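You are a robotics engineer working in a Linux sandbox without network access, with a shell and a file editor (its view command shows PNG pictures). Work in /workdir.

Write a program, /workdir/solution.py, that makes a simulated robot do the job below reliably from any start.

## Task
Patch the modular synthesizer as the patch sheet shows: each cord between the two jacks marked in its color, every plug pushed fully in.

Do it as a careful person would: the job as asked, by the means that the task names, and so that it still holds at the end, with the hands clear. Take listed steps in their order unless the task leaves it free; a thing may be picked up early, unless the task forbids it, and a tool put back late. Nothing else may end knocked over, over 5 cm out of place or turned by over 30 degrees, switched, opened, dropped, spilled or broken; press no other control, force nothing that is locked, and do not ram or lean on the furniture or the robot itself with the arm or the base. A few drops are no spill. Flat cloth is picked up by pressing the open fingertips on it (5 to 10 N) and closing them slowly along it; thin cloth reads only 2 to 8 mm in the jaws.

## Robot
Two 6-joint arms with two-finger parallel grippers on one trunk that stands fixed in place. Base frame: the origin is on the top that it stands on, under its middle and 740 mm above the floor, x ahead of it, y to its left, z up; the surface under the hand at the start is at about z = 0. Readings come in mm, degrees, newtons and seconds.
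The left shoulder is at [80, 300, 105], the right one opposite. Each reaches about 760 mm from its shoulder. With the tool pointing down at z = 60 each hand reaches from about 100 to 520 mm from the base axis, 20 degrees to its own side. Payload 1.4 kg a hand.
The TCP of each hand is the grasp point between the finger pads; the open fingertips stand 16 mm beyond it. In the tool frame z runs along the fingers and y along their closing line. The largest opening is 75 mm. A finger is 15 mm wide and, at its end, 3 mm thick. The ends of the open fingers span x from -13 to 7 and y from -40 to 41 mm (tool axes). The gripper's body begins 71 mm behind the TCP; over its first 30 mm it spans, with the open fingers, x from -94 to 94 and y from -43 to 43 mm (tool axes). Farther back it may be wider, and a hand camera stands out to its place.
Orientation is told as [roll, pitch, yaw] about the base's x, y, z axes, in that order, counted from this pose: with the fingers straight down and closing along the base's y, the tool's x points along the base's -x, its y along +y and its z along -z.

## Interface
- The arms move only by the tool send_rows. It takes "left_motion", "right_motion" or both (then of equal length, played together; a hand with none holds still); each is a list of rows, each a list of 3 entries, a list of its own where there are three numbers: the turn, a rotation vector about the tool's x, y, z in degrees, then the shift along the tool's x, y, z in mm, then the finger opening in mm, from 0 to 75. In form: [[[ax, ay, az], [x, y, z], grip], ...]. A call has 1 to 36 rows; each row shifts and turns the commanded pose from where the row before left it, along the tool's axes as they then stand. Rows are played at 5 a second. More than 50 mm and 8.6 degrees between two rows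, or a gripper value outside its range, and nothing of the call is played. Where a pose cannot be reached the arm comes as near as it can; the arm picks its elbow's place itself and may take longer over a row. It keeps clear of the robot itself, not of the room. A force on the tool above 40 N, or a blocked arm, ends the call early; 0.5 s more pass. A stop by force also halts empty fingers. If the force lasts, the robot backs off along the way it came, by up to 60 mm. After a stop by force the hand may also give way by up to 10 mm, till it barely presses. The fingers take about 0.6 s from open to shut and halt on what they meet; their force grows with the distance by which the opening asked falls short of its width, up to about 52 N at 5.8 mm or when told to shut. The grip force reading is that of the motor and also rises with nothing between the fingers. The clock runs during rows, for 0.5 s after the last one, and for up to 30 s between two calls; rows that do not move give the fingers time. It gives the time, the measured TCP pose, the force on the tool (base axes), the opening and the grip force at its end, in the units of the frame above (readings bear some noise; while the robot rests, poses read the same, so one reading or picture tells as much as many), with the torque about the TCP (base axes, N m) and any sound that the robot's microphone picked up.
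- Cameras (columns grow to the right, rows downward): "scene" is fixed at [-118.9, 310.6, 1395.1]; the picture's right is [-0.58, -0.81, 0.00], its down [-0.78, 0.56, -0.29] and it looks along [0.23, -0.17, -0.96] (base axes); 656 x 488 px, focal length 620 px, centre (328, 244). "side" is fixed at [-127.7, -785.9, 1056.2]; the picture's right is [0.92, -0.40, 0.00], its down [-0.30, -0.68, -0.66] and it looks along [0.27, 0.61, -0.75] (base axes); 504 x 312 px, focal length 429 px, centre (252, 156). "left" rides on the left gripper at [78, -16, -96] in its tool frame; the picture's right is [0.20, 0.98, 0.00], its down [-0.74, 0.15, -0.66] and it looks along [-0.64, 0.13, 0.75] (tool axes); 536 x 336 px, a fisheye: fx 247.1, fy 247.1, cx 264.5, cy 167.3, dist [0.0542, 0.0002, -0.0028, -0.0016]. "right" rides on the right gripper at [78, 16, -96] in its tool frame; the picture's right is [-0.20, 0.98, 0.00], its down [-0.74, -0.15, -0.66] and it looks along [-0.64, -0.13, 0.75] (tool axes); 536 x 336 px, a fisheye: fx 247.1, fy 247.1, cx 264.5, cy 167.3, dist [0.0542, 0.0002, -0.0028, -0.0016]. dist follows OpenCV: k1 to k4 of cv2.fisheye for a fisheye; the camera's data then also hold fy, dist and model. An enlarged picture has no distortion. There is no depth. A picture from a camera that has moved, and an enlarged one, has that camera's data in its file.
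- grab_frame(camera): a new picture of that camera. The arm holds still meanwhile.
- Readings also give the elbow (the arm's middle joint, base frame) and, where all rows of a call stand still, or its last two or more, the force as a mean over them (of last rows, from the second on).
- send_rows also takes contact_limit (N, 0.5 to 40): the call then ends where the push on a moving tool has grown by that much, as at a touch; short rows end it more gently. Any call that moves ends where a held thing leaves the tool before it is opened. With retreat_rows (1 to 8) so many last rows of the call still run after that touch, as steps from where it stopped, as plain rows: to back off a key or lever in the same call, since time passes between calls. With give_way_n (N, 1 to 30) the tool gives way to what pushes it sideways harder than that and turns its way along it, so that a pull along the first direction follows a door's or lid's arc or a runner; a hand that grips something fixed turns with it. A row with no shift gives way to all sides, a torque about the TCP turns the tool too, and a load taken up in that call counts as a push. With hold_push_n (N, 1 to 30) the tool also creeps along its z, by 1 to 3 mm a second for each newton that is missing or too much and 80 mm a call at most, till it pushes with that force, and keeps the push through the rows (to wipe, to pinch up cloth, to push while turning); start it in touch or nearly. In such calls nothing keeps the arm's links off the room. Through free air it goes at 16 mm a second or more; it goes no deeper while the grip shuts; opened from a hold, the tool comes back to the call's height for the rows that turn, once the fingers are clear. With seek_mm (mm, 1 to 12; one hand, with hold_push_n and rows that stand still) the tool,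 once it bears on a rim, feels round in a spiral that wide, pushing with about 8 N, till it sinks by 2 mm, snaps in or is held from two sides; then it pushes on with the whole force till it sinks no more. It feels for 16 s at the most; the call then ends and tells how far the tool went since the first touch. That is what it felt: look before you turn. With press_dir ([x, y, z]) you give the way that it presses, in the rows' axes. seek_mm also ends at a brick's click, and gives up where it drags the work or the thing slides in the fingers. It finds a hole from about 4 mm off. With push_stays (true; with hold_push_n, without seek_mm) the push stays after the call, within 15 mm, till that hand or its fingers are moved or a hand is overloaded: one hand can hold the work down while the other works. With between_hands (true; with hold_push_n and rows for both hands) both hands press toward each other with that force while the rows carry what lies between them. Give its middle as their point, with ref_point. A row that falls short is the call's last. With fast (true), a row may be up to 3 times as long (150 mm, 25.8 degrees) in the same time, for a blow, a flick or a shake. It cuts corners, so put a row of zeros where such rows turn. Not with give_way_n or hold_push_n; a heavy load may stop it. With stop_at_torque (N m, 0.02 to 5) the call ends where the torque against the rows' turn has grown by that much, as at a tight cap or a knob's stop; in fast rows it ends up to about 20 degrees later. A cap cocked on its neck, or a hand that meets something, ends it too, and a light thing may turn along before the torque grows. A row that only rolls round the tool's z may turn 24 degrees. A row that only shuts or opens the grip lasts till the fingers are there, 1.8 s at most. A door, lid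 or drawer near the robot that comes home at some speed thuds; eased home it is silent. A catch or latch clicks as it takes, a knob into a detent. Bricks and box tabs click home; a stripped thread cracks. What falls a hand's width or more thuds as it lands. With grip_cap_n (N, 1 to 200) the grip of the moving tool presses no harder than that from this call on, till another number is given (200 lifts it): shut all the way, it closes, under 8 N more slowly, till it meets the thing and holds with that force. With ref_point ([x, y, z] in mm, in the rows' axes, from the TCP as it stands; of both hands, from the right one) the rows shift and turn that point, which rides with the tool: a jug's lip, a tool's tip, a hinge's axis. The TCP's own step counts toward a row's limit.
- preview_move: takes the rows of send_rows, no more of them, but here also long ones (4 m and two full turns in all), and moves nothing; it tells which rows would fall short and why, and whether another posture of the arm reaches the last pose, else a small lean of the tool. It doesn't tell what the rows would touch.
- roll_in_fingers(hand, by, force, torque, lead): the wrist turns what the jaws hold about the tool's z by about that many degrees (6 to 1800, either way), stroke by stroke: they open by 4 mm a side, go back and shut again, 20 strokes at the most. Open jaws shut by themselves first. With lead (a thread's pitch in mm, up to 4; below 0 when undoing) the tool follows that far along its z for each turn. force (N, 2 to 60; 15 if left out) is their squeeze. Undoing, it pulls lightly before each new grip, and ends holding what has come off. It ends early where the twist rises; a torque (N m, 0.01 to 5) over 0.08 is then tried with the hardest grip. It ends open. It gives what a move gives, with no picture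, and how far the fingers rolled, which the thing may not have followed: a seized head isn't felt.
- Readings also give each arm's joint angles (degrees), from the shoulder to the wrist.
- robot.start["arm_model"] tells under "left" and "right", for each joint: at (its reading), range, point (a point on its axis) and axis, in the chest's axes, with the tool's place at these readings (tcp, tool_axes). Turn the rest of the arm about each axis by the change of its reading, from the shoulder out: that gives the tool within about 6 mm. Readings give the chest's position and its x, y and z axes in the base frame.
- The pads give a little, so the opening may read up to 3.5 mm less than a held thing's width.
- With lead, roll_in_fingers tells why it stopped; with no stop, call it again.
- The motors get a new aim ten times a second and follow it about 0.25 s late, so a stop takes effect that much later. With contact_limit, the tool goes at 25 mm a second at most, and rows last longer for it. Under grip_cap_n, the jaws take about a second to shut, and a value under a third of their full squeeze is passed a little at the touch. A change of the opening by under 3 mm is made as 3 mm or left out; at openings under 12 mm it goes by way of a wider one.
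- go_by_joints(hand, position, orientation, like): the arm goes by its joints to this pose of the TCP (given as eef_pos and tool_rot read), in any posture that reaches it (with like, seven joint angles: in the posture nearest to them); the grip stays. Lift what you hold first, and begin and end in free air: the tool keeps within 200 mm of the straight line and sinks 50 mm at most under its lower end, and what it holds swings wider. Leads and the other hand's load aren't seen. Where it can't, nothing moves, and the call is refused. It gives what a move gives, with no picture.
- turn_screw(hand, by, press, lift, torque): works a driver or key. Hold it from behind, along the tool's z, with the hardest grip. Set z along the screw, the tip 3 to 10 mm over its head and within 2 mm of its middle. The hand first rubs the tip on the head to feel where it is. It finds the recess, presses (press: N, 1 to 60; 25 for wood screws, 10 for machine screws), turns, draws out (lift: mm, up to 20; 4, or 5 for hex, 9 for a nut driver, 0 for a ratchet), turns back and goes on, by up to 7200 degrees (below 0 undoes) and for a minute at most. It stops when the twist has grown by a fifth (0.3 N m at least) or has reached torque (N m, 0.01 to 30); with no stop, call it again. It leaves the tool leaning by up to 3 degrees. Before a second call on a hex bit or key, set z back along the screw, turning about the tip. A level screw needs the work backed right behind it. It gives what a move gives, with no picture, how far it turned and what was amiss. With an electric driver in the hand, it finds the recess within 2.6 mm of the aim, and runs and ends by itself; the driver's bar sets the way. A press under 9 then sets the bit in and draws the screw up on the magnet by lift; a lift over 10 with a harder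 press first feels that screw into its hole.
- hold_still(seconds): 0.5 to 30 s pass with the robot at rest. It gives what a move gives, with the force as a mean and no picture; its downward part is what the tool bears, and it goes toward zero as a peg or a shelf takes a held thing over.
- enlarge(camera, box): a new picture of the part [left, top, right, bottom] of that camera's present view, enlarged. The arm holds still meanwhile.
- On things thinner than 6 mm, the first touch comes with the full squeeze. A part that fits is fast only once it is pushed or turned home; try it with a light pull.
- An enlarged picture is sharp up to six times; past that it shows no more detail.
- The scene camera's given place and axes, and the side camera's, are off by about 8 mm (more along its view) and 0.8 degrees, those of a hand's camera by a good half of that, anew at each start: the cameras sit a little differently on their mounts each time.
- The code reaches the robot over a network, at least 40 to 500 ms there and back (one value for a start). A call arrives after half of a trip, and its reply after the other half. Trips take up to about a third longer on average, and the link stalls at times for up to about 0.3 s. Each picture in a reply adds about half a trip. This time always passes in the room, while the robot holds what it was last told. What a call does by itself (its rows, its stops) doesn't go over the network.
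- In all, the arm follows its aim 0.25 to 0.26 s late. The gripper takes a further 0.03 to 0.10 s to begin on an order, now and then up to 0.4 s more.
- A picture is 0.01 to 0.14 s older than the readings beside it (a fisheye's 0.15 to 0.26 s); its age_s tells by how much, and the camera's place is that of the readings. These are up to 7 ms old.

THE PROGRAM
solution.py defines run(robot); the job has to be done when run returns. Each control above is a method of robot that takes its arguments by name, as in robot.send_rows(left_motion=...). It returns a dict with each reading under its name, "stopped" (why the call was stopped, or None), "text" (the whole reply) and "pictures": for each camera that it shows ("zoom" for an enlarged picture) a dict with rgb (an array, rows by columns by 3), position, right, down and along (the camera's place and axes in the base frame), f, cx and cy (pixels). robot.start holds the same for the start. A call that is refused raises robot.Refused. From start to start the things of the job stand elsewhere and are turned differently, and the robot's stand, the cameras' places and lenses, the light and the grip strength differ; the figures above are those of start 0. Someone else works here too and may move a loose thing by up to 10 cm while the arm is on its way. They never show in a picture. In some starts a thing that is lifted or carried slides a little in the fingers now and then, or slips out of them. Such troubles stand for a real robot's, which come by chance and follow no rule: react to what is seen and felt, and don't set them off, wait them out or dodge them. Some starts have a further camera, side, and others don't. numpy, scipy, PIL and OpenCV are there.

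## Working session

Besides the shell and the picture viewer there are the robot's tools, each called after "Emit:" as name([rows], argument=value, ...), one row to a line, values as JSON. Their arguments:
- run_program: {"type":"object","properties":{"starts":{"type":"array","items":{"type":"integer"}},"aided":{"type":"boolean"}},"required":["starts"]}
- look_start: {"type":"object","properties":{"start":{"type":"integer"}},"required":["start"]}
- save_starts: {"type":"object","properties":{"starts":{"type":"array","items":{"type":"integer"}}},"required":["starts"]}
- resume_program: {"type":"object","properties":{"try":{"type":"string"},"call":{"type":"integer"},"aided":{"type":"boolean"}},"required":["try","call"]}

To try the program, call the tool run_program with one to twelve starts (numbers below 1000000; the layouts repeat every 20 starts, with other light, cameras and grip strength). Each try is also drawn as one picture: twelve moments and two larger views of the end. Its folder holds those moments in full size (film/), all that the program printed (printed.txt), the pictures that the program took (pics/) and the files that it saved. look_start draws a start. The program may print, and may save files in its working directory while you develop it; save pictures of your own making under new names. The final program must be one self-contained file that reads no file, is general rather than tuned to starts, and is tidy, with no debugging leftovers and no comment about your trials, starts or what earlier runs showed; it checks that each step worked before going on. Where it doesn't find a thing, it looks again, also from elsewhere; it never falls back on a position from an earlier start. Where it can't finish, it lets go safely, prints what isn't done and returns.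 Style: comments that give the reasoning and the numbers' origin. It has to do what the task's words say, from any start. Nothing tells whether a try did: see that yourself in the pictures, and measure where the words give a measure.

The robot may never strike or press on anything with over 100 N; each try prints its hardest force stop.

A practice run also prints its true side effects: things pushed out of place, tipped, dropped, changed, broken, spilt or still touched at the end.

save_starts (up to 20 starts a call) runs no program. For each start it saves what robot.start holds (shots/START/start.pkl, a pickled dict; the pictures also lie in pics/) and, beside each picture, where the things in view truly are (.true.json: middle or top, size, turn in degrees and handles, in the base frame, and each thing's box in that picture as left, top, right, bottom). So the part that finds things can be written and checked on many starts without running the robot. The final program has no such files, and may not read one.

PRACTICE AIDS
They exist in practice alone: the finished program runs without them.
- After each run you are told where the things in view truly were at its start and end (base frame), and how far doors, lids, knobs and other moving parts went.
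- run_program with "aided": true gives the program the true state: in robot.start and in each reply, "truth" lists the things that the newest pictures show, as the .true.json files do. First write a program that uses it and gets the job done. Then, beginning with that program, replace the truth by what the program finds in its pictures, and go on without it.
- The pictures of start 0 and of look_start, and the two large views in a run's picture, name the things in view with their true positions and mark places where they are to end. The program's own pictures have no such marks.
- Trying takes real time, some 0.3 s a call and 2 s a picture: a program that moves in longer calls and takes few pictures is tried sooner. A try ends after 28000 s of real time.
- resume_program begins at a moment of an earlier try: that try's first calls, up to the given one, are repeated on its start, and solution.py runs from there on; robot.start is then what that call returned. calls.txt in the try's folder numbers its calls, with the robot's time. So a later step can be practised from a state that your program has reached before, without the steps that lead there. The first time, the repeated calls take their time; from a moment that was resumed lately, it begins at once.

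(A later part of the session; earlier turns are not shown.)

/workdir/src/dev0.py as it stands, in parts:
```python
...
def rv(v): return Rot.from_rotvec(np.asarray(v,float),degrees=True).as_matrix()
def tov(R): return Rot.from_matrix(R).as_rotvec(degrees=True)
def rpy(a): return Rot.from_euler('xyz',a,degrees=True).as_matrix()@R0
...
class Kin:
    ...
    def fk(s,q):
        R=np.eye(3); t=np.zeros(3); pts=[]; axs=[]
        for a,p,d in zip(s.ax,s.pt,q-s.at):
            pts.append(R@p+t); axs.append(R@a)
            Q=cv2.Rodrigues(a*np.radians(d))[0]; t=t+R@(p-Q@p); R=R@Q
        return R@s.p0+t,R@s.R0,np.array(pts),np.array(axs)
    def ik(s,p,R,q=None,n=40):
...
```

View /workdir/v/a.png

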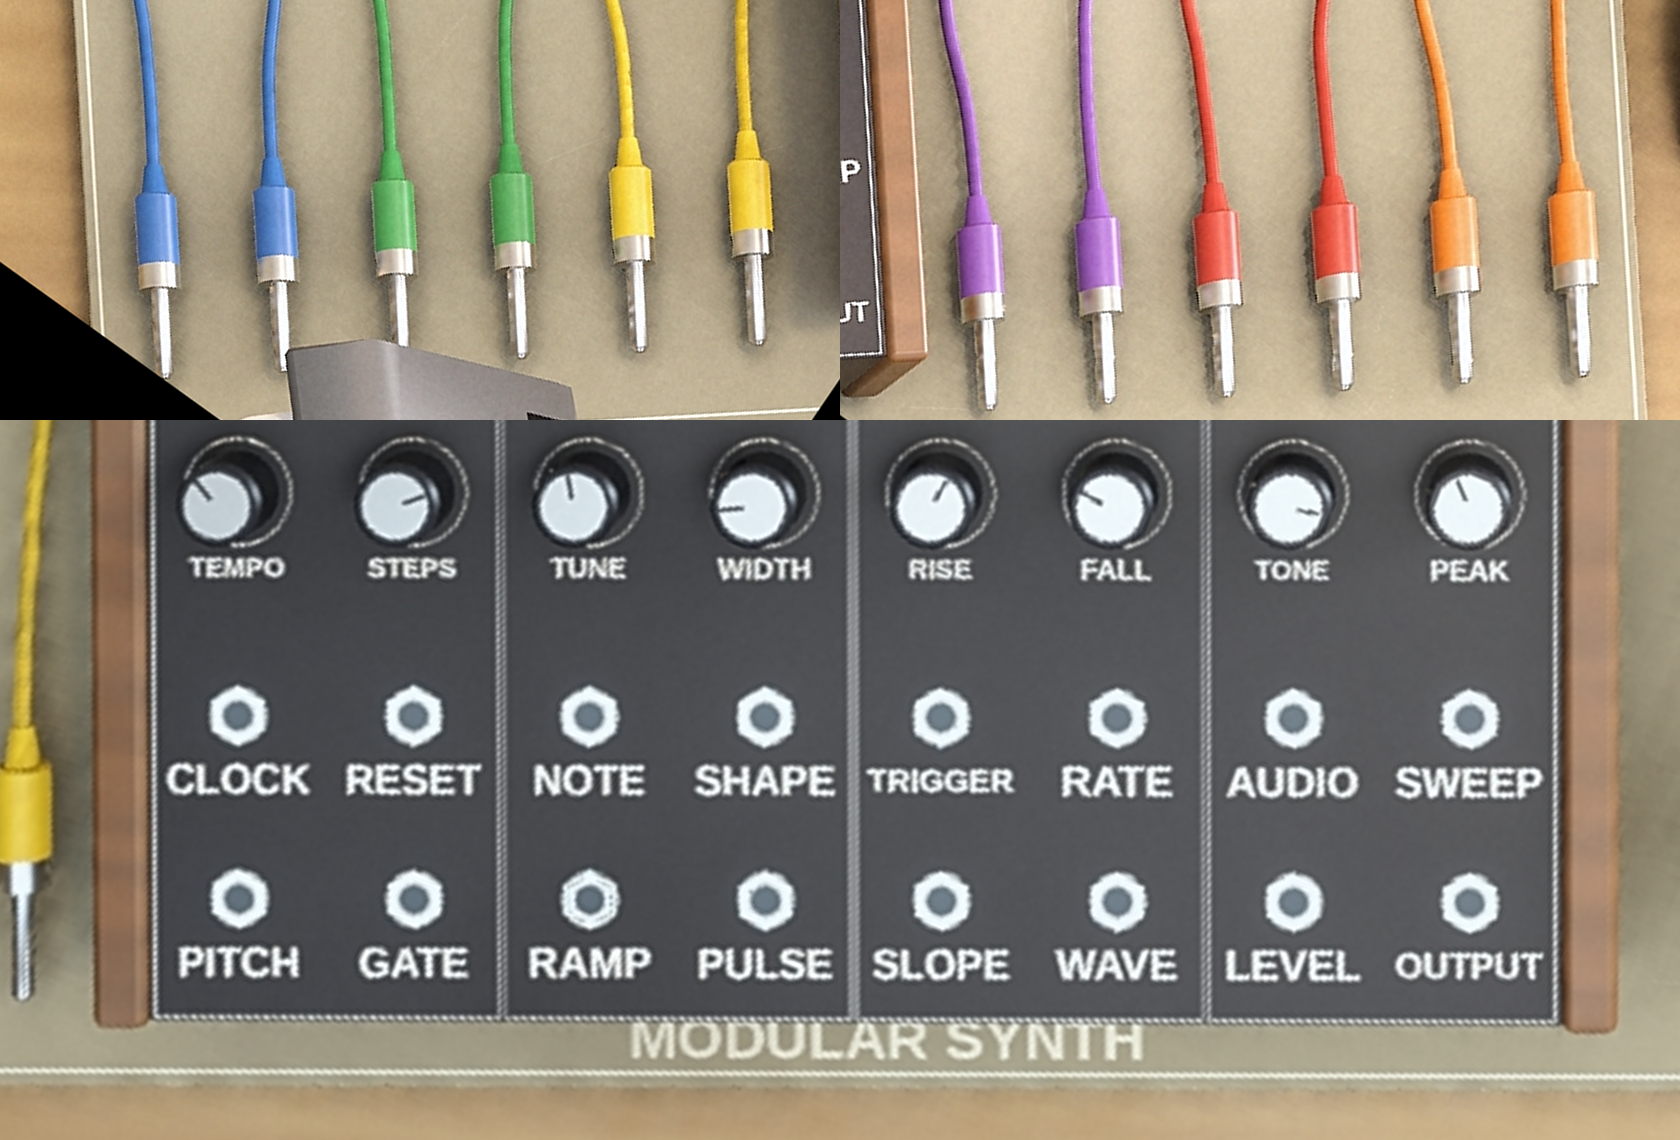

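```bash
cd /workdir; cat > t4.py <<'E'
exec(open('src/dev0.py').read())
s=pickle.load(open('shots/0/start.pkl','rb'))
k=Kin(s,'left')
def best(p,R):
    out=None
    w=p-200*R[:,2]; a=-np.degrees(np.arctan2(w[1]-300,w[0]-60))
    for q0 in ([a,0,120,0,90,0],[a,-40,150,-30,90+np.clip(a,-60,60),0],[a,20,80,50,90,a]):
        q,e=k.ik(p,R,np.clip(q0,k.rng[:,0],k.rng[:,1]))
        if e<1:
            m=min((q-k.rng[:,0]).min(),(k.rng[:,1]-q).min())
            if out is None or m>out[0]: out=(m,q)
    return out
for beta in (62,45,30):
  print('beta',beta)
  for x in (215,300):
    print('x',x,'   az:',list(range(-75,76,15)))
    for y in (-300,-200,-100,0,100,150,200,250,300,350,400):
        row=''
        for az in range(-75,76,15):
            R=rv([0,0,az])@rpy([0,-beta,0]); ms=[best(np.array([x,y,z])-9*R[:,2],R) for z in (79,135)]
            row+='   .' if None in ms else '%4d'%min(m[0] for m in ms)
        print('%5d'%y,row)
print('pick: yaw across')
for x in (215,280):
    for y in (-150,-50,50,200,300,400,500,600,660):
        row=''
        for az in range(-150,151,30):
            R=rv([0,0,az])@rpy([0,28,0]); ms=[best(np.array([x,y,z])-9*R[:,2],R) for z in (16,50)]
            row+='   .' if None in ms else '%4d'%min(m[0] for m in ms)
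        print(x,'%5d'%y,row)
E
python3 t4.py
```

```text
beta 62
x 215    az: [-75, -60, -45, -30, -15, 0, 15, 30, 45, 60, 75]
 -300   74  70  54  37   .   .   .   .   .   .   .
 -200   60  62  56  41  30   .   .   .   .   .   .
 -100   38  38  43  42  31  19   .   .   .   .   .
    0   22  21  23  30  32  26   .   .   .   .   .
  100   15  11  11  15  23  26   5   .   .   .   .
  150   18  12  10  11  17  26   5   .   .   .   .
  200   11  17   9   3  13  20   5   .   .   .   .
  250    .   .  12   6   .  16   6   .   .   .   .
  300    .   .   .   1  13   .  13   2   .   .   .
  350    .   .   .   .   6  16   .   6  12   .   .
  400    .   .   .   .   5  20  13   3   9  17  12
x 300    az: [-75, -60, -45, -30, -15, 0, 15, 30, 45, 60, 75]
 -300   62  62  54  32   .   .   .   .   .   .   .
 -200   70  69  65  50  37  13   .   .   .   .   .
 -100   48  46  48  53  39  29   3   .   .   .   .
    0   33  29  29  33  40  31  24   .   .   .   .
  100   27  20  17  17  22  31  27  10   .   .   .
  150   30  20  15  13  16  22  29  19   .   .   .
  200   26  23  15  12  12  15  23  26   5   .   .
  250    8  27  20  13  10  11  16  26  18   .   .
  300    .  12  28  18  12  10  12  18  28  12   .
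  350    .   .  18  26  16  11  10  13  20  27   9
  400    .   .   5  26  23  15  12  12  15  23  26
beta 45
x 215    az: [-75, -60, -45, -30, -15, 0, 15, 30, 45, 60, 75]
 -300   25   .   .   .   .   .   .   .   .   .   .
 -200   57  56  49  37  16   .   .   .   .   .   .
 -100   58  58  57  48  34  14   .   .   .   .   .
    0   40  39  41  45  39  24   7   .   .   .   .
  100   30  27  27  29  34  27  13   0   .   .   .
  150   28  25  23  24  28  26  14   2   .   .   .
  200   19  26  23  22  24  26  15   5   .   .   .
  250    3  12  22  23  21  23  19   9   .   .   .
  300    .   .   8  17  23  18  23  17   8   .   .
  350    .   .   .   9  19  23  21  23  22  12   3
  400    .   .   .   5  15  25  24  22  23  26  19
x 300    az: [-75, -60, -45, -30, -15, 0, 15, 30, 45, 60, 75]
 -300    .   .   .   .   .   .   .   .   .   .   .
 -200   52  53  49  39  20   .   .   .   .   .   .
 -100   59  61  59  53  42  24   1   .   .   .   .
    0   51  48  48  50  50  37  20   1   .   .   .
  100   42  37  35  35  38  44  31  15   0   .   .
  150   38  35  31  30  32  36  35  21   6   .   .
  200   27  35  30  28  28  30  35  27  13   0   .
  250   16  29  32  28  26  27  30  34  21   8   .
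  300    5  18  30  30  27  25  27  30  30  18   5
  350    .   8  21  34  30  27  26  28  32  29  16
  400    .   0  13  27  35  30  28  28  30  35  27
beta 30
x 215    az: [-75, -60, -45, -30, -15, 0, 15, 30, 45, 60, 75]
 -300    .   .   .   .   .   .   .   .   .   .   .
 -200   25  24  17   .   .   .   .   .   .   .   .
 -100   38  38  35  28  20   8   .   .   .   .   .
    0   39  40  38  34  27  19   9   .   .   .   .
  100   33  35  35  33  28  22  14   6   .   .   .
  150   27  30  31  30  27  22  15   8   1   .   .
  200   18  23  26  27  25  22  16  10   3   .   .
  250    9  15  19  22  23  22  18  12   6   0   .
  300    0   6  12  17  21  22  21  17  12   6   0
  350    .   0   6  12  18  22  23  22  19  15   9
  400    .   .   3  10  16  22  25  27  26  23  18
x 300    az: [-75, -60, -45, -30, -15, 0, 15, 30, 45, 60, 75]
 -300    .   .   .   .   .   .   .   .   .   .   .
 -200    .   .   .   .   .   .   .   .   .   .   .
 -100   33  35  34  29  21  10   .   .   .   .   .
    0   37  40  40  37  32  24  15   3   .   .   .
  100   33  37  39  39  36  31  23  15   5   .   .
  150   28  34  37  38  36  32  26  19  10   1   .
  200   22  29  34  36  36  33  29  22  14   6   .
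  250   16  23  29  33  35  34  31  26  19  11   3
  300    9  17  24  30  33  34  33  30  24  17   9
  350    3  11  19  26  31  34  35  33  29  23  16
  400    .   6  14  22  29  33  36  36  34  29  22
pick: yaw across
215  -150    .   .   .   .   .   .  14   .   .   .   .
215   -50   12   .   .   .   .   .  22   7   .   .   .
215    50   24   9   .   .   .   7  22  23   .   .   .
215   200   25  21  14   9   8  10  15  23  23   .   .
215   300   10  21  20  15  11  10  11  15  20  21  10
215   400    .   .  23  23  15  10   8   9  14  21  25
215   500    .   .   .  34  20   9   2   1   5  14  27
215   600    .   .   .  14  23   4   .   .   .   1  19
215   660    .   .   .   5  22   .   .   .   .   .  11
280  -150    .   .   .   .   .   .   .   4   .   .   .
280   -50   15   .   .   .   .   .  11  15   .   .   .
280    50   29  10   .   .   .   .  14  31   .   .   .
280   200   21  26  14   6   2   4  11  21  34   .   .
280   300    .  29  23  13   7   4   7  13  23  29   .
280   400    .   .  34  21  11   4   2   6  14  26  21
280   500    .   .   5  30  14   1   .   .   3  16  33
280   600    .   .   .  22  14   .   .   .   .   1  23
280   660    .   .   .  14  11   .   .   .   .   .  13
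```

```bash
cd /workdir; cat > src/dev1.py <<'E'
from scipy.optimize import least_squares
PANEL_Z=60.; NUT=2.; MAT_Z=9.
JACKS=np.array([[46.*r,154-44.*c,NUT] for r in (0,1) for c in range(8)])
class Cam:
    def __init__(s,pic):
        s.rgb=pic['rgb']; s.p=np.array(pic['position'],float)
        s.R=Rot.from_matrix(np.stack([pic['right'],pic['down'],pic['along']],1)).as_matrix()
        s.f=pic['f']; s.c=np.array([pic['cx'],pic['cy']]); s.k=np.array(pic['dist']) if pic.get('model')=='fisheye' else None
    def at(s,p,R):
        o=copy.copy(s); o.p,o.R=p,R; return o
    def moved(s,x): return s.at(s.p+x[:3],rv(x[3:6])@s.R)
    def bend(s,t):
        t2=t*t; k=s.k; return t*(1+t2*(k[0]+t2*(k[1]+t2*(k[2]+t2*k[3]))))
    def px(s,P):
        d=(np.asarray(P,float)-s.p)@s.R
        if s.k is None: return s.c+s.f*d[...,:2]/np.maximum(d[...,2:],1e-3)
        r=np.hypot(d[...,0],d[...,1])+1e-9
        return s.c+s.f*d[...,:2]*(s.bend(np.minimum(np.arctan2(r,d[...,2]),1.6))/r)[...,None]
    def ray(s,uv):
        m=(np.asarray(uv,float)-s.c)/s.f
        if s.k is None: d=np.concatenate([m,np.ones_like(m[...,:1])],-1)
        else:
            r=np.hypot(m[...,0],m[...,1])+1e-9; tt=np.linspace(0,1.6,400); t=np.interp(r,s.bend(tt),tt)
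            d=np.concatenate([m*(np.sin(t)/r)[...,None],np.cos(t)[...,None]],-1)
        return d@s.R.T
    def onz(s,uv,z):
        d=s.ray(uv); t=(z-s.p[2])/np.minimum(d[...,2],-1e-3); return s.p+d*t[...,None]
    def sample(s,P,img=None):
        uv=s.px(P).astype(np.float32)
        return cv2.remap(s.rgb if img is None else img,uv[...,0],uv[...,1],cv2.INTER_LINEAR)
    def sees(s,P,m=0):
        uv=s.px(P); H,W=s.rgb.shape[:2]
        return (uv[...,0]>m)&(uv[...,0]<W-1-m)&(uv[...,1]>m)&(uv[...,1]<H-1-m)
import copy
def grid(x0,x1,y0,y1,z,s):
    X,Y=np.meshgrid(x1-np.arange((x1-x0)*s)/s,y1-np.arange((y1-y0)*s)/s,indexing='ij'); return np.stack([X,Y,X*0+z],-1)
def peak(m,a,b):
    def d(l,c,r): return 0.5*(l-r)/min(l-2*c+r,-1e-9)
    return np.array([b+d(*m[a,b-1:b+2]),a+d(*m[a-1:a+2,b])])
def grey(rgb): return rgb.min(2).astype(np.float32)
def ringmap(g,s):
    n=int(9*s); r=np.hypot(*np.mgrid[-n:n+1,-n:n+1])/s; t=cv2.GaussianBlur(((r>3.5)&(r<6.6)).astype(np.float32),(0,0),0.8)
    return cv2.matchTemplate(cv2.copyMakeBorder(g,n,n,n,n,cv2.BORDER_REPLICATE),t,cv2.TM_CCOEFF_NORMED)
def panel_from(zs,o,yaw):
    best=[]
    Rp=rv([0,0,yaw]); UV=[];I=[];K=[]
    for k,z in enumerate(zs):
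        G=grid(-50,100,-210,210,NUT,2)@Rp.T+o; m=ringmap(grey(z.sample(G)),2); m[~z.sees(G,15)]=0
        pk=np.argwhere((m==cv2.dilate(m,np.ones((31,31))))&(m>0.5)); pk=[p for p in pk if 0<p[0]<299 and 0<p[1]<839]
        xy=np.array([[100,210]-peak(m,a,b)[::-1]/2 for a,b in pk]); best.append(xy)
    allp=np.vstack(best); sh=max((p-j for p in allp for j in JACKS[:,:2] if np.abs(p-j).max()<36),key=lambda d:(np.linalg.norm(allp[:,None]-d-JACKS[:,:2],axis=2).min(0)<6).sum())
    for k,xy in enumerate(best):
        D=np.linalg.norm(xy[:,None]-sh-JACKS[:,:2],axis=2)
        for a in np.where(D.min(1)<7)[0]: UV.append(zs[k].px(np.r_[xy[a],NUT]@Rp.T+o)); I.append(D[a].argmin()); K.append(k)
    def res(x):
        P=JACKS@rv([0,0,yaw+x[8]]).T+o+[x[6],x[7],0]; cs=[z.moved(x) for z in zs]
        return np.r_[np.ravel([cs[k].px(P[i])-uv for uv,i,k in zip(UV,I,K)])/0.3,x[:3]/[5,5,10],x[3:6]/0.5]
    r=least_squares(res,np.zeros(9),loss='soft_l1'); x=r.x
    return o+[x[6],x[7],0],yaw+x[8],x[:6],len(set(I)),np.sqrt(np.mean(r.fun[:-6]**2))*0.3
TS=3.
class Panel:
    def __init__(s,zs,o,yaw):
        s.o,s.R=o,rv([0,0,yaw]); G=s.world(grid(-40,145,-185,185,0,TS)); acc=0; wt=0
        for z in zs:
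            w=cv2.distanceTransform(z.sees(G,2).astype(np.uint8),cv2.DIST_L2,3).clip(0,60)+1e-6; acc=acc+w*z.sample(G,grey(z.rgb)); wt=wt+w
        s.tex=(acc/wt).astype(np.float32)
        s.marks=np.array([[x,154-44*c+d,0] for x in (-15.5,30.5) for c in range(8) for d in (-8,8)]+[[83,154-44*c,0] for c in range(8)])
    def world(s,P): return np.asarray(P,float)@s.R.T+s.o
    def local(s,P): return (np.asarray(P,float)-s.o)@s.R
    def render(s,cam):
        H,W=cam.rgb.shape[:2]; uv=np.stack(np.meshgrid(np.arange(2*W)/2-.25,np.arange(2*H)/2-.25),-1)
        L=s.local(cam.onz(uv,s.o[2])).astype(np.float32)
        im=cv2.remap(s.tex,(185-L[...,1])*TS,(145-L[...,0])*TS,cv2.INTER_LINEAR)
        return cv2.GaussianBlur(cv2.resize(im,(W,H),interpolation=cv2.INTER_AREA),(0,0),0.6)
    def match(s,cam,reach,half=(6,11),thr=0.6):
        ref=s.render(cam); g=grey(cam.rgb); H,W=g.shape; P=[];U=[]
        if reach>8: ref,g=(cv2.GaussianBlur(i,(0,0),1.0) for i in (ref,g))
        for m in s.marks:
            C=s.world(m+np.array([[a*half[0],b*half[1],0] for a in(-1,1) for b in(-1,1)]))
            if not cam.sees(C,1).all(): continue
            uv=cam.px(C); (u0,v0),(u1,v1)=np.floor(uv.min(0)).astype(int),np.ceil(uv.max(0)).astype(int)
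            if cv2.contourArea(cv2.convexHull(uv.astype(np.float32)))<90: continue
            a,b=max(u0-reach,0),max(v0-reach,0)
            c=cv2.matchTemplate(g[b:v1+reach+1,a:u1+reach+1],ref[v0:v1+1,u0:u1+1],cv2.TM_CCOEFF_NORMED)
            i,j=np.unravel_index(c.argmax(),c.shape)
            if c[i,j]>thr and 0<i<c.shape[0]-1 and 0<j<c.shape[1]-1:
                P.append(s.world(m)); U.append(cam.px(P[-1])+peak(c,i,j)+[a-u0,b-v0])
        return np.array(P),np.array(U)
    def locate(s,cam,coarse=True):
        x=np.zeros(6)
        for reach in ((70,14,4,3) if coarse else (14,4,3)):
            P,U=s.match(cam.moved(x),reach,(8,16) if reach>20 else (6,11))
            if len(P)<5: return None
            res=lambda x,k=slice(None):np.r_[(cam.moved(x).px(P[k])-U[k]).ravel(),x[:3]/30,x[3:]/8]
            if reach>8:
                rng=np.random.default_rng(0); J=np.stack([(res(x+d)-res(x))[:-6] for d in np.eye(6)],1).reshape(-1,2,6); e=res(x)[:-6].reshape(-1,2); best=None
                for t in range(200):
                    k=rng.choice(len(P),3,replace=False); A=np.vstack([J[k].reshape(6,6),np.diag([.1,.1,.1,.4,.4,.4])])
                    d=-np.linalg.lstsq(A,np.r_[e[k].ravel(),np.zeros(6)],rcond=None)[0]; inl=np.linalg.norm(e+J@d,axis=1)<2+reach/20
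                    if best is None or inl.sum()>best.sum(): best=inl
                P,U=P[best],U[best]
            r=least_squares(res,x,loss='soft_l1',f_scale=0.4); x=r.x
        e=np.linalg.norm(r.fun[:-6].reshape(-1,2),axis=1)
        return cam.moved(x),x,(e<0.8).sum(),len(e),np.median(e),P,U
E
cat > t5.py <<'E'
exec(open('src/dev0.py').read());exec(open('src/dev1.py').read())
import time
res=[]
for run in ('008_start0','008_start9'):
    o=pickle.load(open(f'runs/{run}/out.pkl','rb'))
    T=np.array([t['centre'] for t in o['truth'] if 'plug' in t['name']]); c=(T[T[:,1].argmax()]+T[T[:,1].argmin()])/2
    ey=T[T[:,1].argmax()]-c; yaw=np.degrees(np.arctan2(-ey[0],ey[1]))
    zs=[Cam(z) for z in o['z'][1:3]]
    O,Y,x,n,rms=panel_from(zs,np.r_[c[:2],PANEL_Z],yaw); print(run,c,yaw,O,Y,x,n,rms)
    # put everything at the true place
    Ot=np.r_[c[:2],PANEL_Z]+rv([0,0,yaw])@[-1,0,0]; Q=rv([0,0,yaw-Y])
    zs=[z.moved(x) for z in zs]; zs=[z.at(Q@(z.p-O)+Ot,Q@z.R) for z in zs]
    pan=Panel(zs,Ot,yaw)
    for h in o['h']:
        t=time.time(); cam=Cam(h['pic']); r=pan.locate(cam)
        if r is None: print(h['side'],None); continue
        c2=r[0]; Q=c2.R@cam.R.T; tcp=c2.p+Q@(h['p']-cam.p)
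        print(h['side'][0],h['q'],'dTCP',tcp-h['p'],'rot',r[1][3:],r[2],r[3],'%.2f %.1fs'%(r[4],time.time()-t))
        if r[2]>7: res.append(dict(run=run,h=h,cam=cam,true=c2,P=r[5],U=r[6],start=o['start']))
pickle.dump(res,open('v/cal.pkl','wb'))
E
python3 t5.py
```

```text
008_start0 [237.5  76.5  16. ] 4.1192664494504525 [236.1  66.6  60. ] 3.2234018082575964 [ 0.   0.  11.6  0.1 -0.5 -0. ] 16 0.05464372955138958
l [ 25.2  -6.1 110.4  58.2  76.8 -22.7] dTCP [-12.5  -7.2   4.2] rot [-1.4 -3.8 -1.3] 21 21 0.08 0.6s
l [ 23.4   4.9 100.8  77.   86.3  -9.3] dTCP [-11.8 -10.7  -0.1] rot [-2.1 -3.4 -1.7] 30 31 0.07 0.4s
l [47.1 15.8 84.4 79.6 85.9 22.1] dTCP [-14.  -14.9  -0. ] rot [-2.8 -2.5 -1.4] 37 37 0.06 0.4s
l [ 33.  -16.  114.8  57.4  83.9   0.1] dTCP [-14.7 -11.4   5.3] rot [-1.6 -3.5 -1.6] 27 27 0.08 0.4s
l [ 59.6  18.2  81.4  78.5 125.1  86.2] dTCP [-14.1 -18.9  -0.7] rot [-2.  -1.  -1.1] 22 22 0.06 0.3s
l [ 40.9  -9.6 106.5  82.  116.4  95.4] dTCP [ -9.5 -18.3   2.2] rot [-2.2 -1.9 -1.5] 14 14 0.04 0.3s
l [ 58.7  -1.  105.8  59.8 126.9  69.1] dTCP [-16.  -17.8   1.7] rot [-1.8 -1.4 -1.1] 23 23 0.05 0.4s
l [ 47.7   2.  103.4  55.  105.7  37.2] dTCP [-16.1 -16.3   3.7] rot [-1.9 -2.4 -1.7] 26 26 0.05 0.4s
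l [ 58.3  -3.7 106.4  52.5 108.4  28.5] dTCP [-18.5 -15.6   3. ] rot [-1.9 -2.  -1.4] 29 29 0.07 0.4s
l [ 58.3   1.4 104.1  49.2 120.3  56.8] dTCP [-18.6 -17.6   3.5] rot [-1.6 -1.6 -1.8] 22 22 0.06 0.4s
l [ 53.1  -1.1 103.   52.4 110.3  30.2] dTCP [-18.4 -16.7   3.5] rot [-1.8 -2.2 -1.7] 24 24 0.04 0.4s
l [ 44.7  -2.3 106.6  64.  107.6  40.4] dTCP [-15.  -17.4   1.9] rot [-2.1 -2.3 -1.8] 37 37 0.06 0.4s
l [ 57.2  -6.2 114.8  77.1 138.8 106. ] dTCP [-13.4 -18.3  -1.6] rot [-2.1 -0.9 -0.5] 12 12 0.06 0.3s
l [ 46.1   2.5  97.2  71.2 115.8  69.3] dTCP [-13.  -18.5   2.3] rot [-2.  -2.  -1.6] 20 20 0.07 0.4s
r [53.4 19.5 78.  76.9 99.7 29.1] dTCP [-8.  -3.1  1.1] rot [-0.7 -0.5  0.7] 35 35 0.06 0.4s
r [49.5 28.  68.7 77.6 90.9 50.4] dTCP [-8.7 -1.9  0.5] rot [-0.9 -0.8  0.9] 30 30 0.04 0.4s
r [ 55.6  14.   88.2  57.2 100.   39.5] dTCP [-8.1 -4.1 -1.3] rot [-1.  -0.6  0.4] 31 31 0.06 0.4s
r [60.4 20.5 80.4 53.6 97.  23. ] dTCP [-6.3 -6.1 -1.6] rot [-1.  -0.8  0.3] 28 28 0.05 0.4s
r [ 63.2  -0.2 111.5  27.4 112.2  26.3] dTCP [-7.8 -5.7 -3.7] rot [-1.3 -0.6  0.3] 25 25 0.06 0.4s
r [ 69.7  20.6  85.4  72.3 139.3  95.3] dTCP [-8.1 -0.5 -2.1] rot [-1.1 -0.5  0.5] 12 12 0.09 0.4s
r [ 59.3  -5.9 113.2  31.8 113.1  22.2] dTCP [-9.5 -4.2 -2.7] rot [-1.1 -0.7  0.5] 23 23 0.05 0.4s
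r [ 71.2  34.   62.9  43.5 113.9  28.1] dTCP [-6.8 -5.1 -4.8] rot [-1.2 -0.8  0.4] 8 8 0.06 0.4s
r [ 52.4  -3.1 105.6  43.4  88.5  12.3] dTCP [-8.5 -5.1 -1.9] rot [-0.9 -0.8  0.5] 24 24 0.05 0.4s
r [56.3 13.9 93.1 39.1 96.2 18.3] dTCP [-7.2 -6.  -2.5] rot [-1.  -0.7  0.4] 25 25 0.05 0.4s
r [ 50.4   0.2 102.8  47.8 107.9  45.1] dTCP [-10.3  -1.8  -1.3] rot [-1.  -0.4  0.7] 10 10 0.06 0.3s
r [ 45.9   1.3 101.4  53.8  96.3  36. ] dTCP [-9.6 -3.  -0.4] rot [-0.9 -0.7  0.6] 20 20 0.03 0.4s
r [56.3 19.1 78.3 52.2 88.3 11.4] dTCP [-6.1 -6.5 -2. ] rot [-1.  -0.8  0.2] 20 20 0.04 0.4s
r [ 46.2  22.2  70.3  78.6  82.7 -11.2] dTCP [-6.4 -4.6  1.1] rot [-0.7 -0.6  0.7] 24 24 0.06 0.4s
008_start9 [245.  131.5  16. ] -2.2933051731465888 [252.4 133.   60. ] -1.8269461123690067 [-0.  -0.  13.4 -0.  -0.2  0. ] 16 0.1294713017246161
l [ 36.7 -10.3 110.5  60.3  92.2  31. ] dTCP [ 2.4  5.  -6.8] rot [1.1 1.7 3.3] 33 33 0.11 0.5s
l [ 55.4 -12.5 120.8  32.6 102.7  21.6] dTCP [ 2.7  4.  -8.5] rot [1.2 1.8 2.8] 19 19 0.09 0.4s
l [  8.1 -29.1 130.   45.8  73.3 -27.7] dTCP [-2.  -3.4 -5.5] rot [-0.8  2.8  2.9] 25 25 0.13 0.4s
l [ -1.7 -16.5 117.3  67.8  62.  -58.7] dTCP [-5.  -6.2 -2.6] rot [-0.3  2.9  3.1] 21 21 0.10 0.4s
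l [ 51.3  -0.7 101.3  70.3 108.   92.1] dTCP [ 3.5 13.2 -7.2] rot [1.2 0.8 3.3] 25 25 0.10 0.4s
l [ 25.3 -25.  122.4  60.8 118.   57. ] dTCP [ 1.3  7.7 -4.6] rot [-0.6  0.8  2.8] 9 9 0.03 0.3s
l [ 30.9 -11.3 111.9  74.1 127.3  78.6] dTCP [ 0.8 11.3 -2.2] rot [ 0.  -0.   3.1] 7 7 0.06 0.3s
l [ 53.9  -7.4 108.4  53.5 106.   24.7] dTCP [ 2.7  5.  -7.5] rot [1.3 1.1 3.2] 27 27 0.08 0.4s
l [ 42.9  -1.5 103.7  53.9  96.8  12.7] dTCP [ 0.1  2.1 -6.5] rot [1.1 1.4 3. ] 23 23 0.06 0.4s
l [ 25.8  -0.6 104.2  80.4 107.6  82. ] dTCP [ 0.2 10.  -3.8] rot [0.6 0.4 3.2] 16 16 0.09 0.4s
l [ 19.2  -0.4 102.5  71.2  83.7  31.6] dTCP [ 0.5  3.9 -5.7] rot [1.  1.9 3.2] 24 24 0.08 0.4s
l [ 47.9   2.8  97.5  81.9 128.1  91.7] dTCP [ 3.8 12.1 -1.9] rot [ 0.4 -0.4  3.1] 17 17 0.10 0.4s
l [ 56.1   6.6  97.9  49.3 114.5  39.5] dTCP [ 4.8  7.  -6.8] rot [1.  0.9 3. ] 13 13 0.05 0.5s
l [ 54.3  -4.2 105.9  59.2 114.6  37.8] dTCP [ 2.9  4.8 -6.5] rot [0.9 0.6 2.8] 30 30 0.09 0.5s
r [ 64.3  19.   79.5  55.2 109.   42.6] dTCP [-14.5  -2.7   1.1] rot [-0.8 -0.9 -2.3] 31 31 0.06 0.6s
r [64.5 37.1 55.4 62.4 96.6 25.6] dTCP [-11.7  -6.3   0.4] rot [-1.3 -0.8 -2.8] 30 30 0.06 0.6s
r [57.9 27.2 66.9 62.4 99.9 30.3] dTCP [-14.2  -3.1   1.7] rot [-1.2 -0.6 -2.4] 29 29 0.04 0.6s
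r [ 66.9  44.5  41.2  69.6 100.8  34.1] dTCP [-13.3  -4.4   0.1] rot [-1.2 -0.8 -2.5] 35 35 0.08 0.7s
r [ 66.   14.3  90.8  58.3 117.8  61.1] dTCP [-13.3  -0.    1.7] rot [-0.7 -1.5 -1.9] 33 33 0.07 0.6s
r [ 56.3  29.8  63.5  73.1 101.1   9.7] dTCP [-14.1  -3.3   4.1] rot [-1.2 -1.2 -2.4] 28 28 0.05 0.6s
r [ 69.3  26.6  73.8  51.2 116.6  45.8] dTCP [-13.3  -3.6  -1.5] rot [-0.7 -1.  -2.3] 37 37 0.09 0.6s
r [ 61.5   7.5 100.1  44.7 116.6  38.8] dTCP [-15.1  -2.1   1.1] rot [-0.5 -1.  -2.1] 23 23 0.06 0.4s
r [ 60.    7.5  98.2  42.9 115.2  22.1] dTCP [-16.2  -3.3   0.2] rot [-0.4 -0.7 -2.1] 22 22 0.04 0.5s
r [57.1 14.  90.9 36.  83.1 -1.7] dTCP [-14.1 -10.1  -1.2] rot [-1.4  0.5 -2.4] 19 19 0.04 0.5s
r [ 71.2  29.   72.9  43.2 121.4  32.3] dTCP [-13.9  -4.9  -2.5] rot [-0.3 -0.8 -2.2] 26 26 0.08 0.5s
r [65.  19.3 88.  29.8 87.8  5.9] dTCP [-13.9  -9.9  -4.1] rot [-1.4  0.4 -2.3] 21 21 0.05 0.4s
r [ 68.1  18.2  93.3  39.4 131.7  55.3] dTCP [-13.   -1.3  -1. ] rot [-0.1 -1.3 -2. ] 20 20 0.08 0.4s
r [ 60.4  23.4  75.3  66.7 108.   70.7] dTCP [-11.4   0.6   3.4] rot [-1.1 -1.4 -2.2] 23 23 0.08 0.4s
```

```bash
cd /workdir; cat > t6.py <<'E'
exec(open('src/dev0.py').read());exec(open('src/dev1.py').read())
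np.set_printoptions(precision=2)
res=pickle.load(open('v/cal.pkl','rb'))
def cols(kin,d):
    h=d['h']; cam=d['cam']; P,R,pts,axs=kin.fk(h['q'])
    tw=lambda a,p: np.r_[np.cross(a,cam.p-p)*np.pi/180,a]
    J=np.stack([tw(a,p) for a,p in zip(axs,pts)],1)
    ms=[(0.5*(pts[1]+pts[2]),1.3,1),(0.5*(pts[2]+pts[3]),1.0,2),(pts[4],0.5,3),(pts[5],0.4,4),(P-95*R[:,2]-46*R[:,0],0.7,5)]
    tau=np.array([sum(axs[j]@np.cross((c-pts[j])/1000,[0,0,-9.8*m]) for c,m,k in ms if k>=j) for j in range(6)])
    M=np.zeros((6,6)); M[:3,:3]=cam.R; M[3:,3:]=cam.R
    B=np.stack([np.r_[e,0,0,0] for e in np.eye(3)]+[tw(e,pts[0]) for e in np.eye(3)],1)
    qc,_=kin.ik(*h['cmd'],h['q'])
    return dict(J=J,G=J*tau,M=M,B=B,L=J*np.sign(qc-h['q']),S=J*np.radians(h['q']-kin.at),g=(J*tau).sum(1)[:,None]),tau
prior=dict(J=2,G=0.5,M=np.r_[3,3,3,.4,.4,.4],B=np.r_[2,2,3,.1,.1,.1],L=0.3,S=0.5,g=0.5)
for run in ('008_start0','008_start9'):
  for side in ('left','right'):
    D=[d for d in res if d['run']==run and d['h']['side']==side]; kin=Kin(D[0]['start'],side)
    y=np.concatenate([np.r_[d['true'].p-d['cam'].p,tov(d['true'].R@d['cam'].R.T)] for d in D]); w=np.tile([1/.3]*3+[1/.1]*3,len(D))
    C=[cols(kin,d)[0] for d in D]
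    print(run,side,len(D),'tau',cols(kin,D[0])[1], 'fk err',np.abs([kin.fk(d['h']['q'])[0]-d['h']['p'] for d in D]).max(0))
    for use in ('JMB','JMBG','JMBGL','JMBGLS'):
        A=np.vstack([np.hstack([c[k] for k in use]) for c in C]); pr=np.concatenate([np.ones(C[0][k].shape[1])*prior[k] for k in use])
        sol=lambda m:np.linalg.solve((A[m]*w[m,None]).T@(A[m]*w[m,None])+np.diag(pr**-2.),(A[m]*w[m,None]).T@(y*w)[m])
        x=sol(np.ones(len(y),bool)); e=np.array([(y-A@sol(np.arange(len(y))//6!=i))[6*i:6*i+6] for i in range(len(D))])
        print('  ',use,'LOO rms',np.sqrt((e**2).mean(0)))
        if use=='JMBGL': print(x.reshape(-1,6))
E
python3 t6.py
```

```text
008_start0 left 14 tau [0.   5.03 5.92 0.73 0.14 0.  ] fk err [0.49 0.4  0.45]
   JMB LOO rms [1.12 0.41 0.62 0.16 0.1  0.23]
   JMBG LOO rms [0.95 0.61 0.49 0.12 0.09 0.23]
   JMBGL LOO rms [0.36 0.41 0.47 0.14 0.1  0.08]
[[ -0.2   -0.2   -0.62  -3.51  -0.6   -1.49]
 [ -4.26  -1.54  -4.24  -0.2   -0.14   0.21]
 [-19.44  -1.74  -0.58   0.1   -0.4    0.  ]
 [  0.     0.05   0.12   0.26   0.57  -0.  ]
 [ -0.17  -0.03  -0.04  -0.03   0.    -0.06]]
   JMBGLS LOO rms [0.41 0.44 0.48 0.15 0.13 0.08]
008_start0 right 14 tau [ 0.    8.34  5.54  0.38 -0.11 -0.  ] fk err [0.47 0.45 0.6 ]
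   JMB LOO rms [0.74 0.55 0.48 0.13 0.14 0.17]
   JMBG LOO rms [0.67 0.55 0.32 0.09 0.14 0.16]
   JMBGL LOO rms [0.29 0.25 0.3  0.07 0.08 0.05]
[[ 0.12 -0.46  0.47 -0.06  0.54 -0.68]
 [-0.95 -1.05 -4.41 -0.24  0.12  0.1 ]
 [-3.53  0.37 -0.01 -0.14 -0.27  0.  ]
 [ 0.    0.05  0.01  0.23  0.37 -0.01]
 [-0.15 -0.05 -0.01 -0.03 -0.11 -0.05]]
   JMBGLS LOO rms [0.3  0.29 0.27 0.07 0.09 0.06]
008_start9 left 13 tau [ 0.    4.47  5.97  0.79 -0.03  0.  ] fk err [0.3  0.5  0.31]
   JMB LOO rms [0.73 0.59 0.65 0.28 0.18 0.14]
   JMBG LOO rms [0.75 0.75 0.59 0.24 0.18 0.14]
   JMBGL LOO rms [0.44 0.48 0.55 0.24 0.19 0.1 ]
[[-0.05  0.08 -0.92  0.98 -0.02  3.15]
 [-1.72  2.12  8.17 -0.13  0.37  0.19]
 [ 1.48  2.71 -0.1   0.14 -0.77  0.  ]
 [ 0.    0.09  0.29  0.35  0.14 -0.02]
 [-0.15 -0.12 -0.07 -0.01 -0.1  -0.03]]
   JMBGLS LOO rms [0.36 0.44 0.59 0.25 0.21 0.1 ]
008_start9 right 14 tau [ 0.    8.86  6.13  0.96 -0.19  0.  ] fk err [0.45 0.34 0.58]
   JMB LOO rms [0.9  0.75 0.57 0.14 0.13 0.13]
   JMBG LOO rms [0.76 0.67 0.62 0.1  0.12 0.14]
   JMBGL LOO rms [0.58 0.61 0.52 0.09 0.1  0.11]
[[ 0.5  -0.92  0.94  0.54  1.71  2.48]
 [ 1.9   1.17 -9.2  -0.32  0.07  0.12]
 [-2.36  1.09 -1.51 -0.23 -0.5   0.  ]
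 [ 0.    0.09 -0.05  0.47  0.3  -0.03]
 [-0.11 -0.06  0.01 -0.02 -0.05 -0.04]]
   JMBGLS LOO rms [0.61 0.61 0.51 0.11 0.1  0.14]
```

```bash
cd /workdir; cat > t7.py <<'E'
exec(open('src/dev0.py').read());exec(open('src/dev1.py').read())
np.set_printoptions(precision=2)
res=pickle.load(open('v/cal.pkl','rb'))
for run in ('008_start0','008_start9'):
    D=[d for d in res if d['run']==run]
    for sx in (0.994,0.997,1,1.003,1.006):
        E=0;n=0;T=[]
        for d in D:
            P=d['P']-d['P'].mean(0); P=P*[sx,1,1]+d['P'].mean(0)
            r=least_squares(lambda x:(d['true'].moved(x).px(P)-d['U']).ravel(),np.zeros(6),loss='soft_l1',f_scale=0.1); E+=r.cost; n+=len(P); T.append(r.x)
        print(run,sx,np.sqrt(E/n).round(4),np.mean(T,0))
    for side in ('left','right'):
        kin=Kin(D[0]['start'],side); o=pickle.load(open(f'runs/{run}/out.pkl','rb')); H=[h for h in o['h'] if h['side']==side]
        qc=np.array([kin.ik(*h['cmd'],h['q'])[0] for h in H]); q=np.array([kin.ik(h['p'],h['R'],h['q'])[0] for h in H])
        dq=np.diff(qc,axis=0); lag=(qc-q)[1:]
        for s in (1,-1):
            m=np.where(dq*s>3,lag,np.nan); print('  ',side,s,np.nanmean(m,0),np.nanstd(m,0))
E
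python3 t7.py
```

```text
008_start0 0.994 0.0943 [ 0.55  0.02  0.09  0.02  0.18 -0.  ]
008_start0 0.997 0.0696 [ 0.25  0.    0.02  0.01  0.08 -0.  ]
008_start0 1 0.0552 [-0.03 -0.   -0.02  0.   -0.01 -0.  ]
008_start0 1.003 0.0679 [-0.31 -0.01 -0.04 -0.01 -0.1   0.  ]
008_start0 1.006 0.0942 [-0.6  -0.02 -0.08 -0.02 -0.19  0.  ]
   left 1 [0.35 0.97 0.58 0.79 0.66 0.62] [0.14 0.27 0.1  0.23 0.22 0.12]
   left -1 [-0.28 -0.56 -1.22 -0.37 -0.6  -0.41] [0.08 0.1  0.36 0.29 0.19 0.11]
   right 1 [0.41 0.91 0.75 0.59 0.7  0.72] [0.1  0.2  0.05 0.33 0.17 0.13]
   right -1 [-0.3  -0.97 -0.94 -0.62 -0.52 -0.49] [0.11 0.16 0.45 0.21 0.11 0.06]
008_start9 0.994 0.0929 [ 0.55 -0.04  0.04  0.04  0.17  0.02]
008_start9 0.997 0.0732 [ 0.27 -0.02  0.02  0.02  0.08  0.01]
008_start9 1 0.0659 [-0.  0. -0. -0. -0. -0.]
008_start9 1.003 0.0782 [-0.26  0.03 -0.02 -0.02 -0.08 -0.01]
008_start9 1.006 0.1003 [-0.54  0.05 -0.03 -0.04 -0.17 -0.02]
   left 1 [0.47 0.66 0.92 0.58 0.75 0.7 ] [0.08 0.25 0.14 0.06 0.12 0.06]
   left -1 [-0.21 -0.66 -0.87 -0.94 -0.55 -0.35] [0.1  0.11 0.09 0.24 0.18 0.1 ]
   right 1 [0.3  1.03 0.74 0.88 0.76 0.64] [0.1  0.31 0.27 0.4  0.16 0.12]
   right -1 [-0.12 -1.41 -1.11 -0.56 -0.66 -0.42] [0.14 0.23 0.45 0.23 0.16 0.07]
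```

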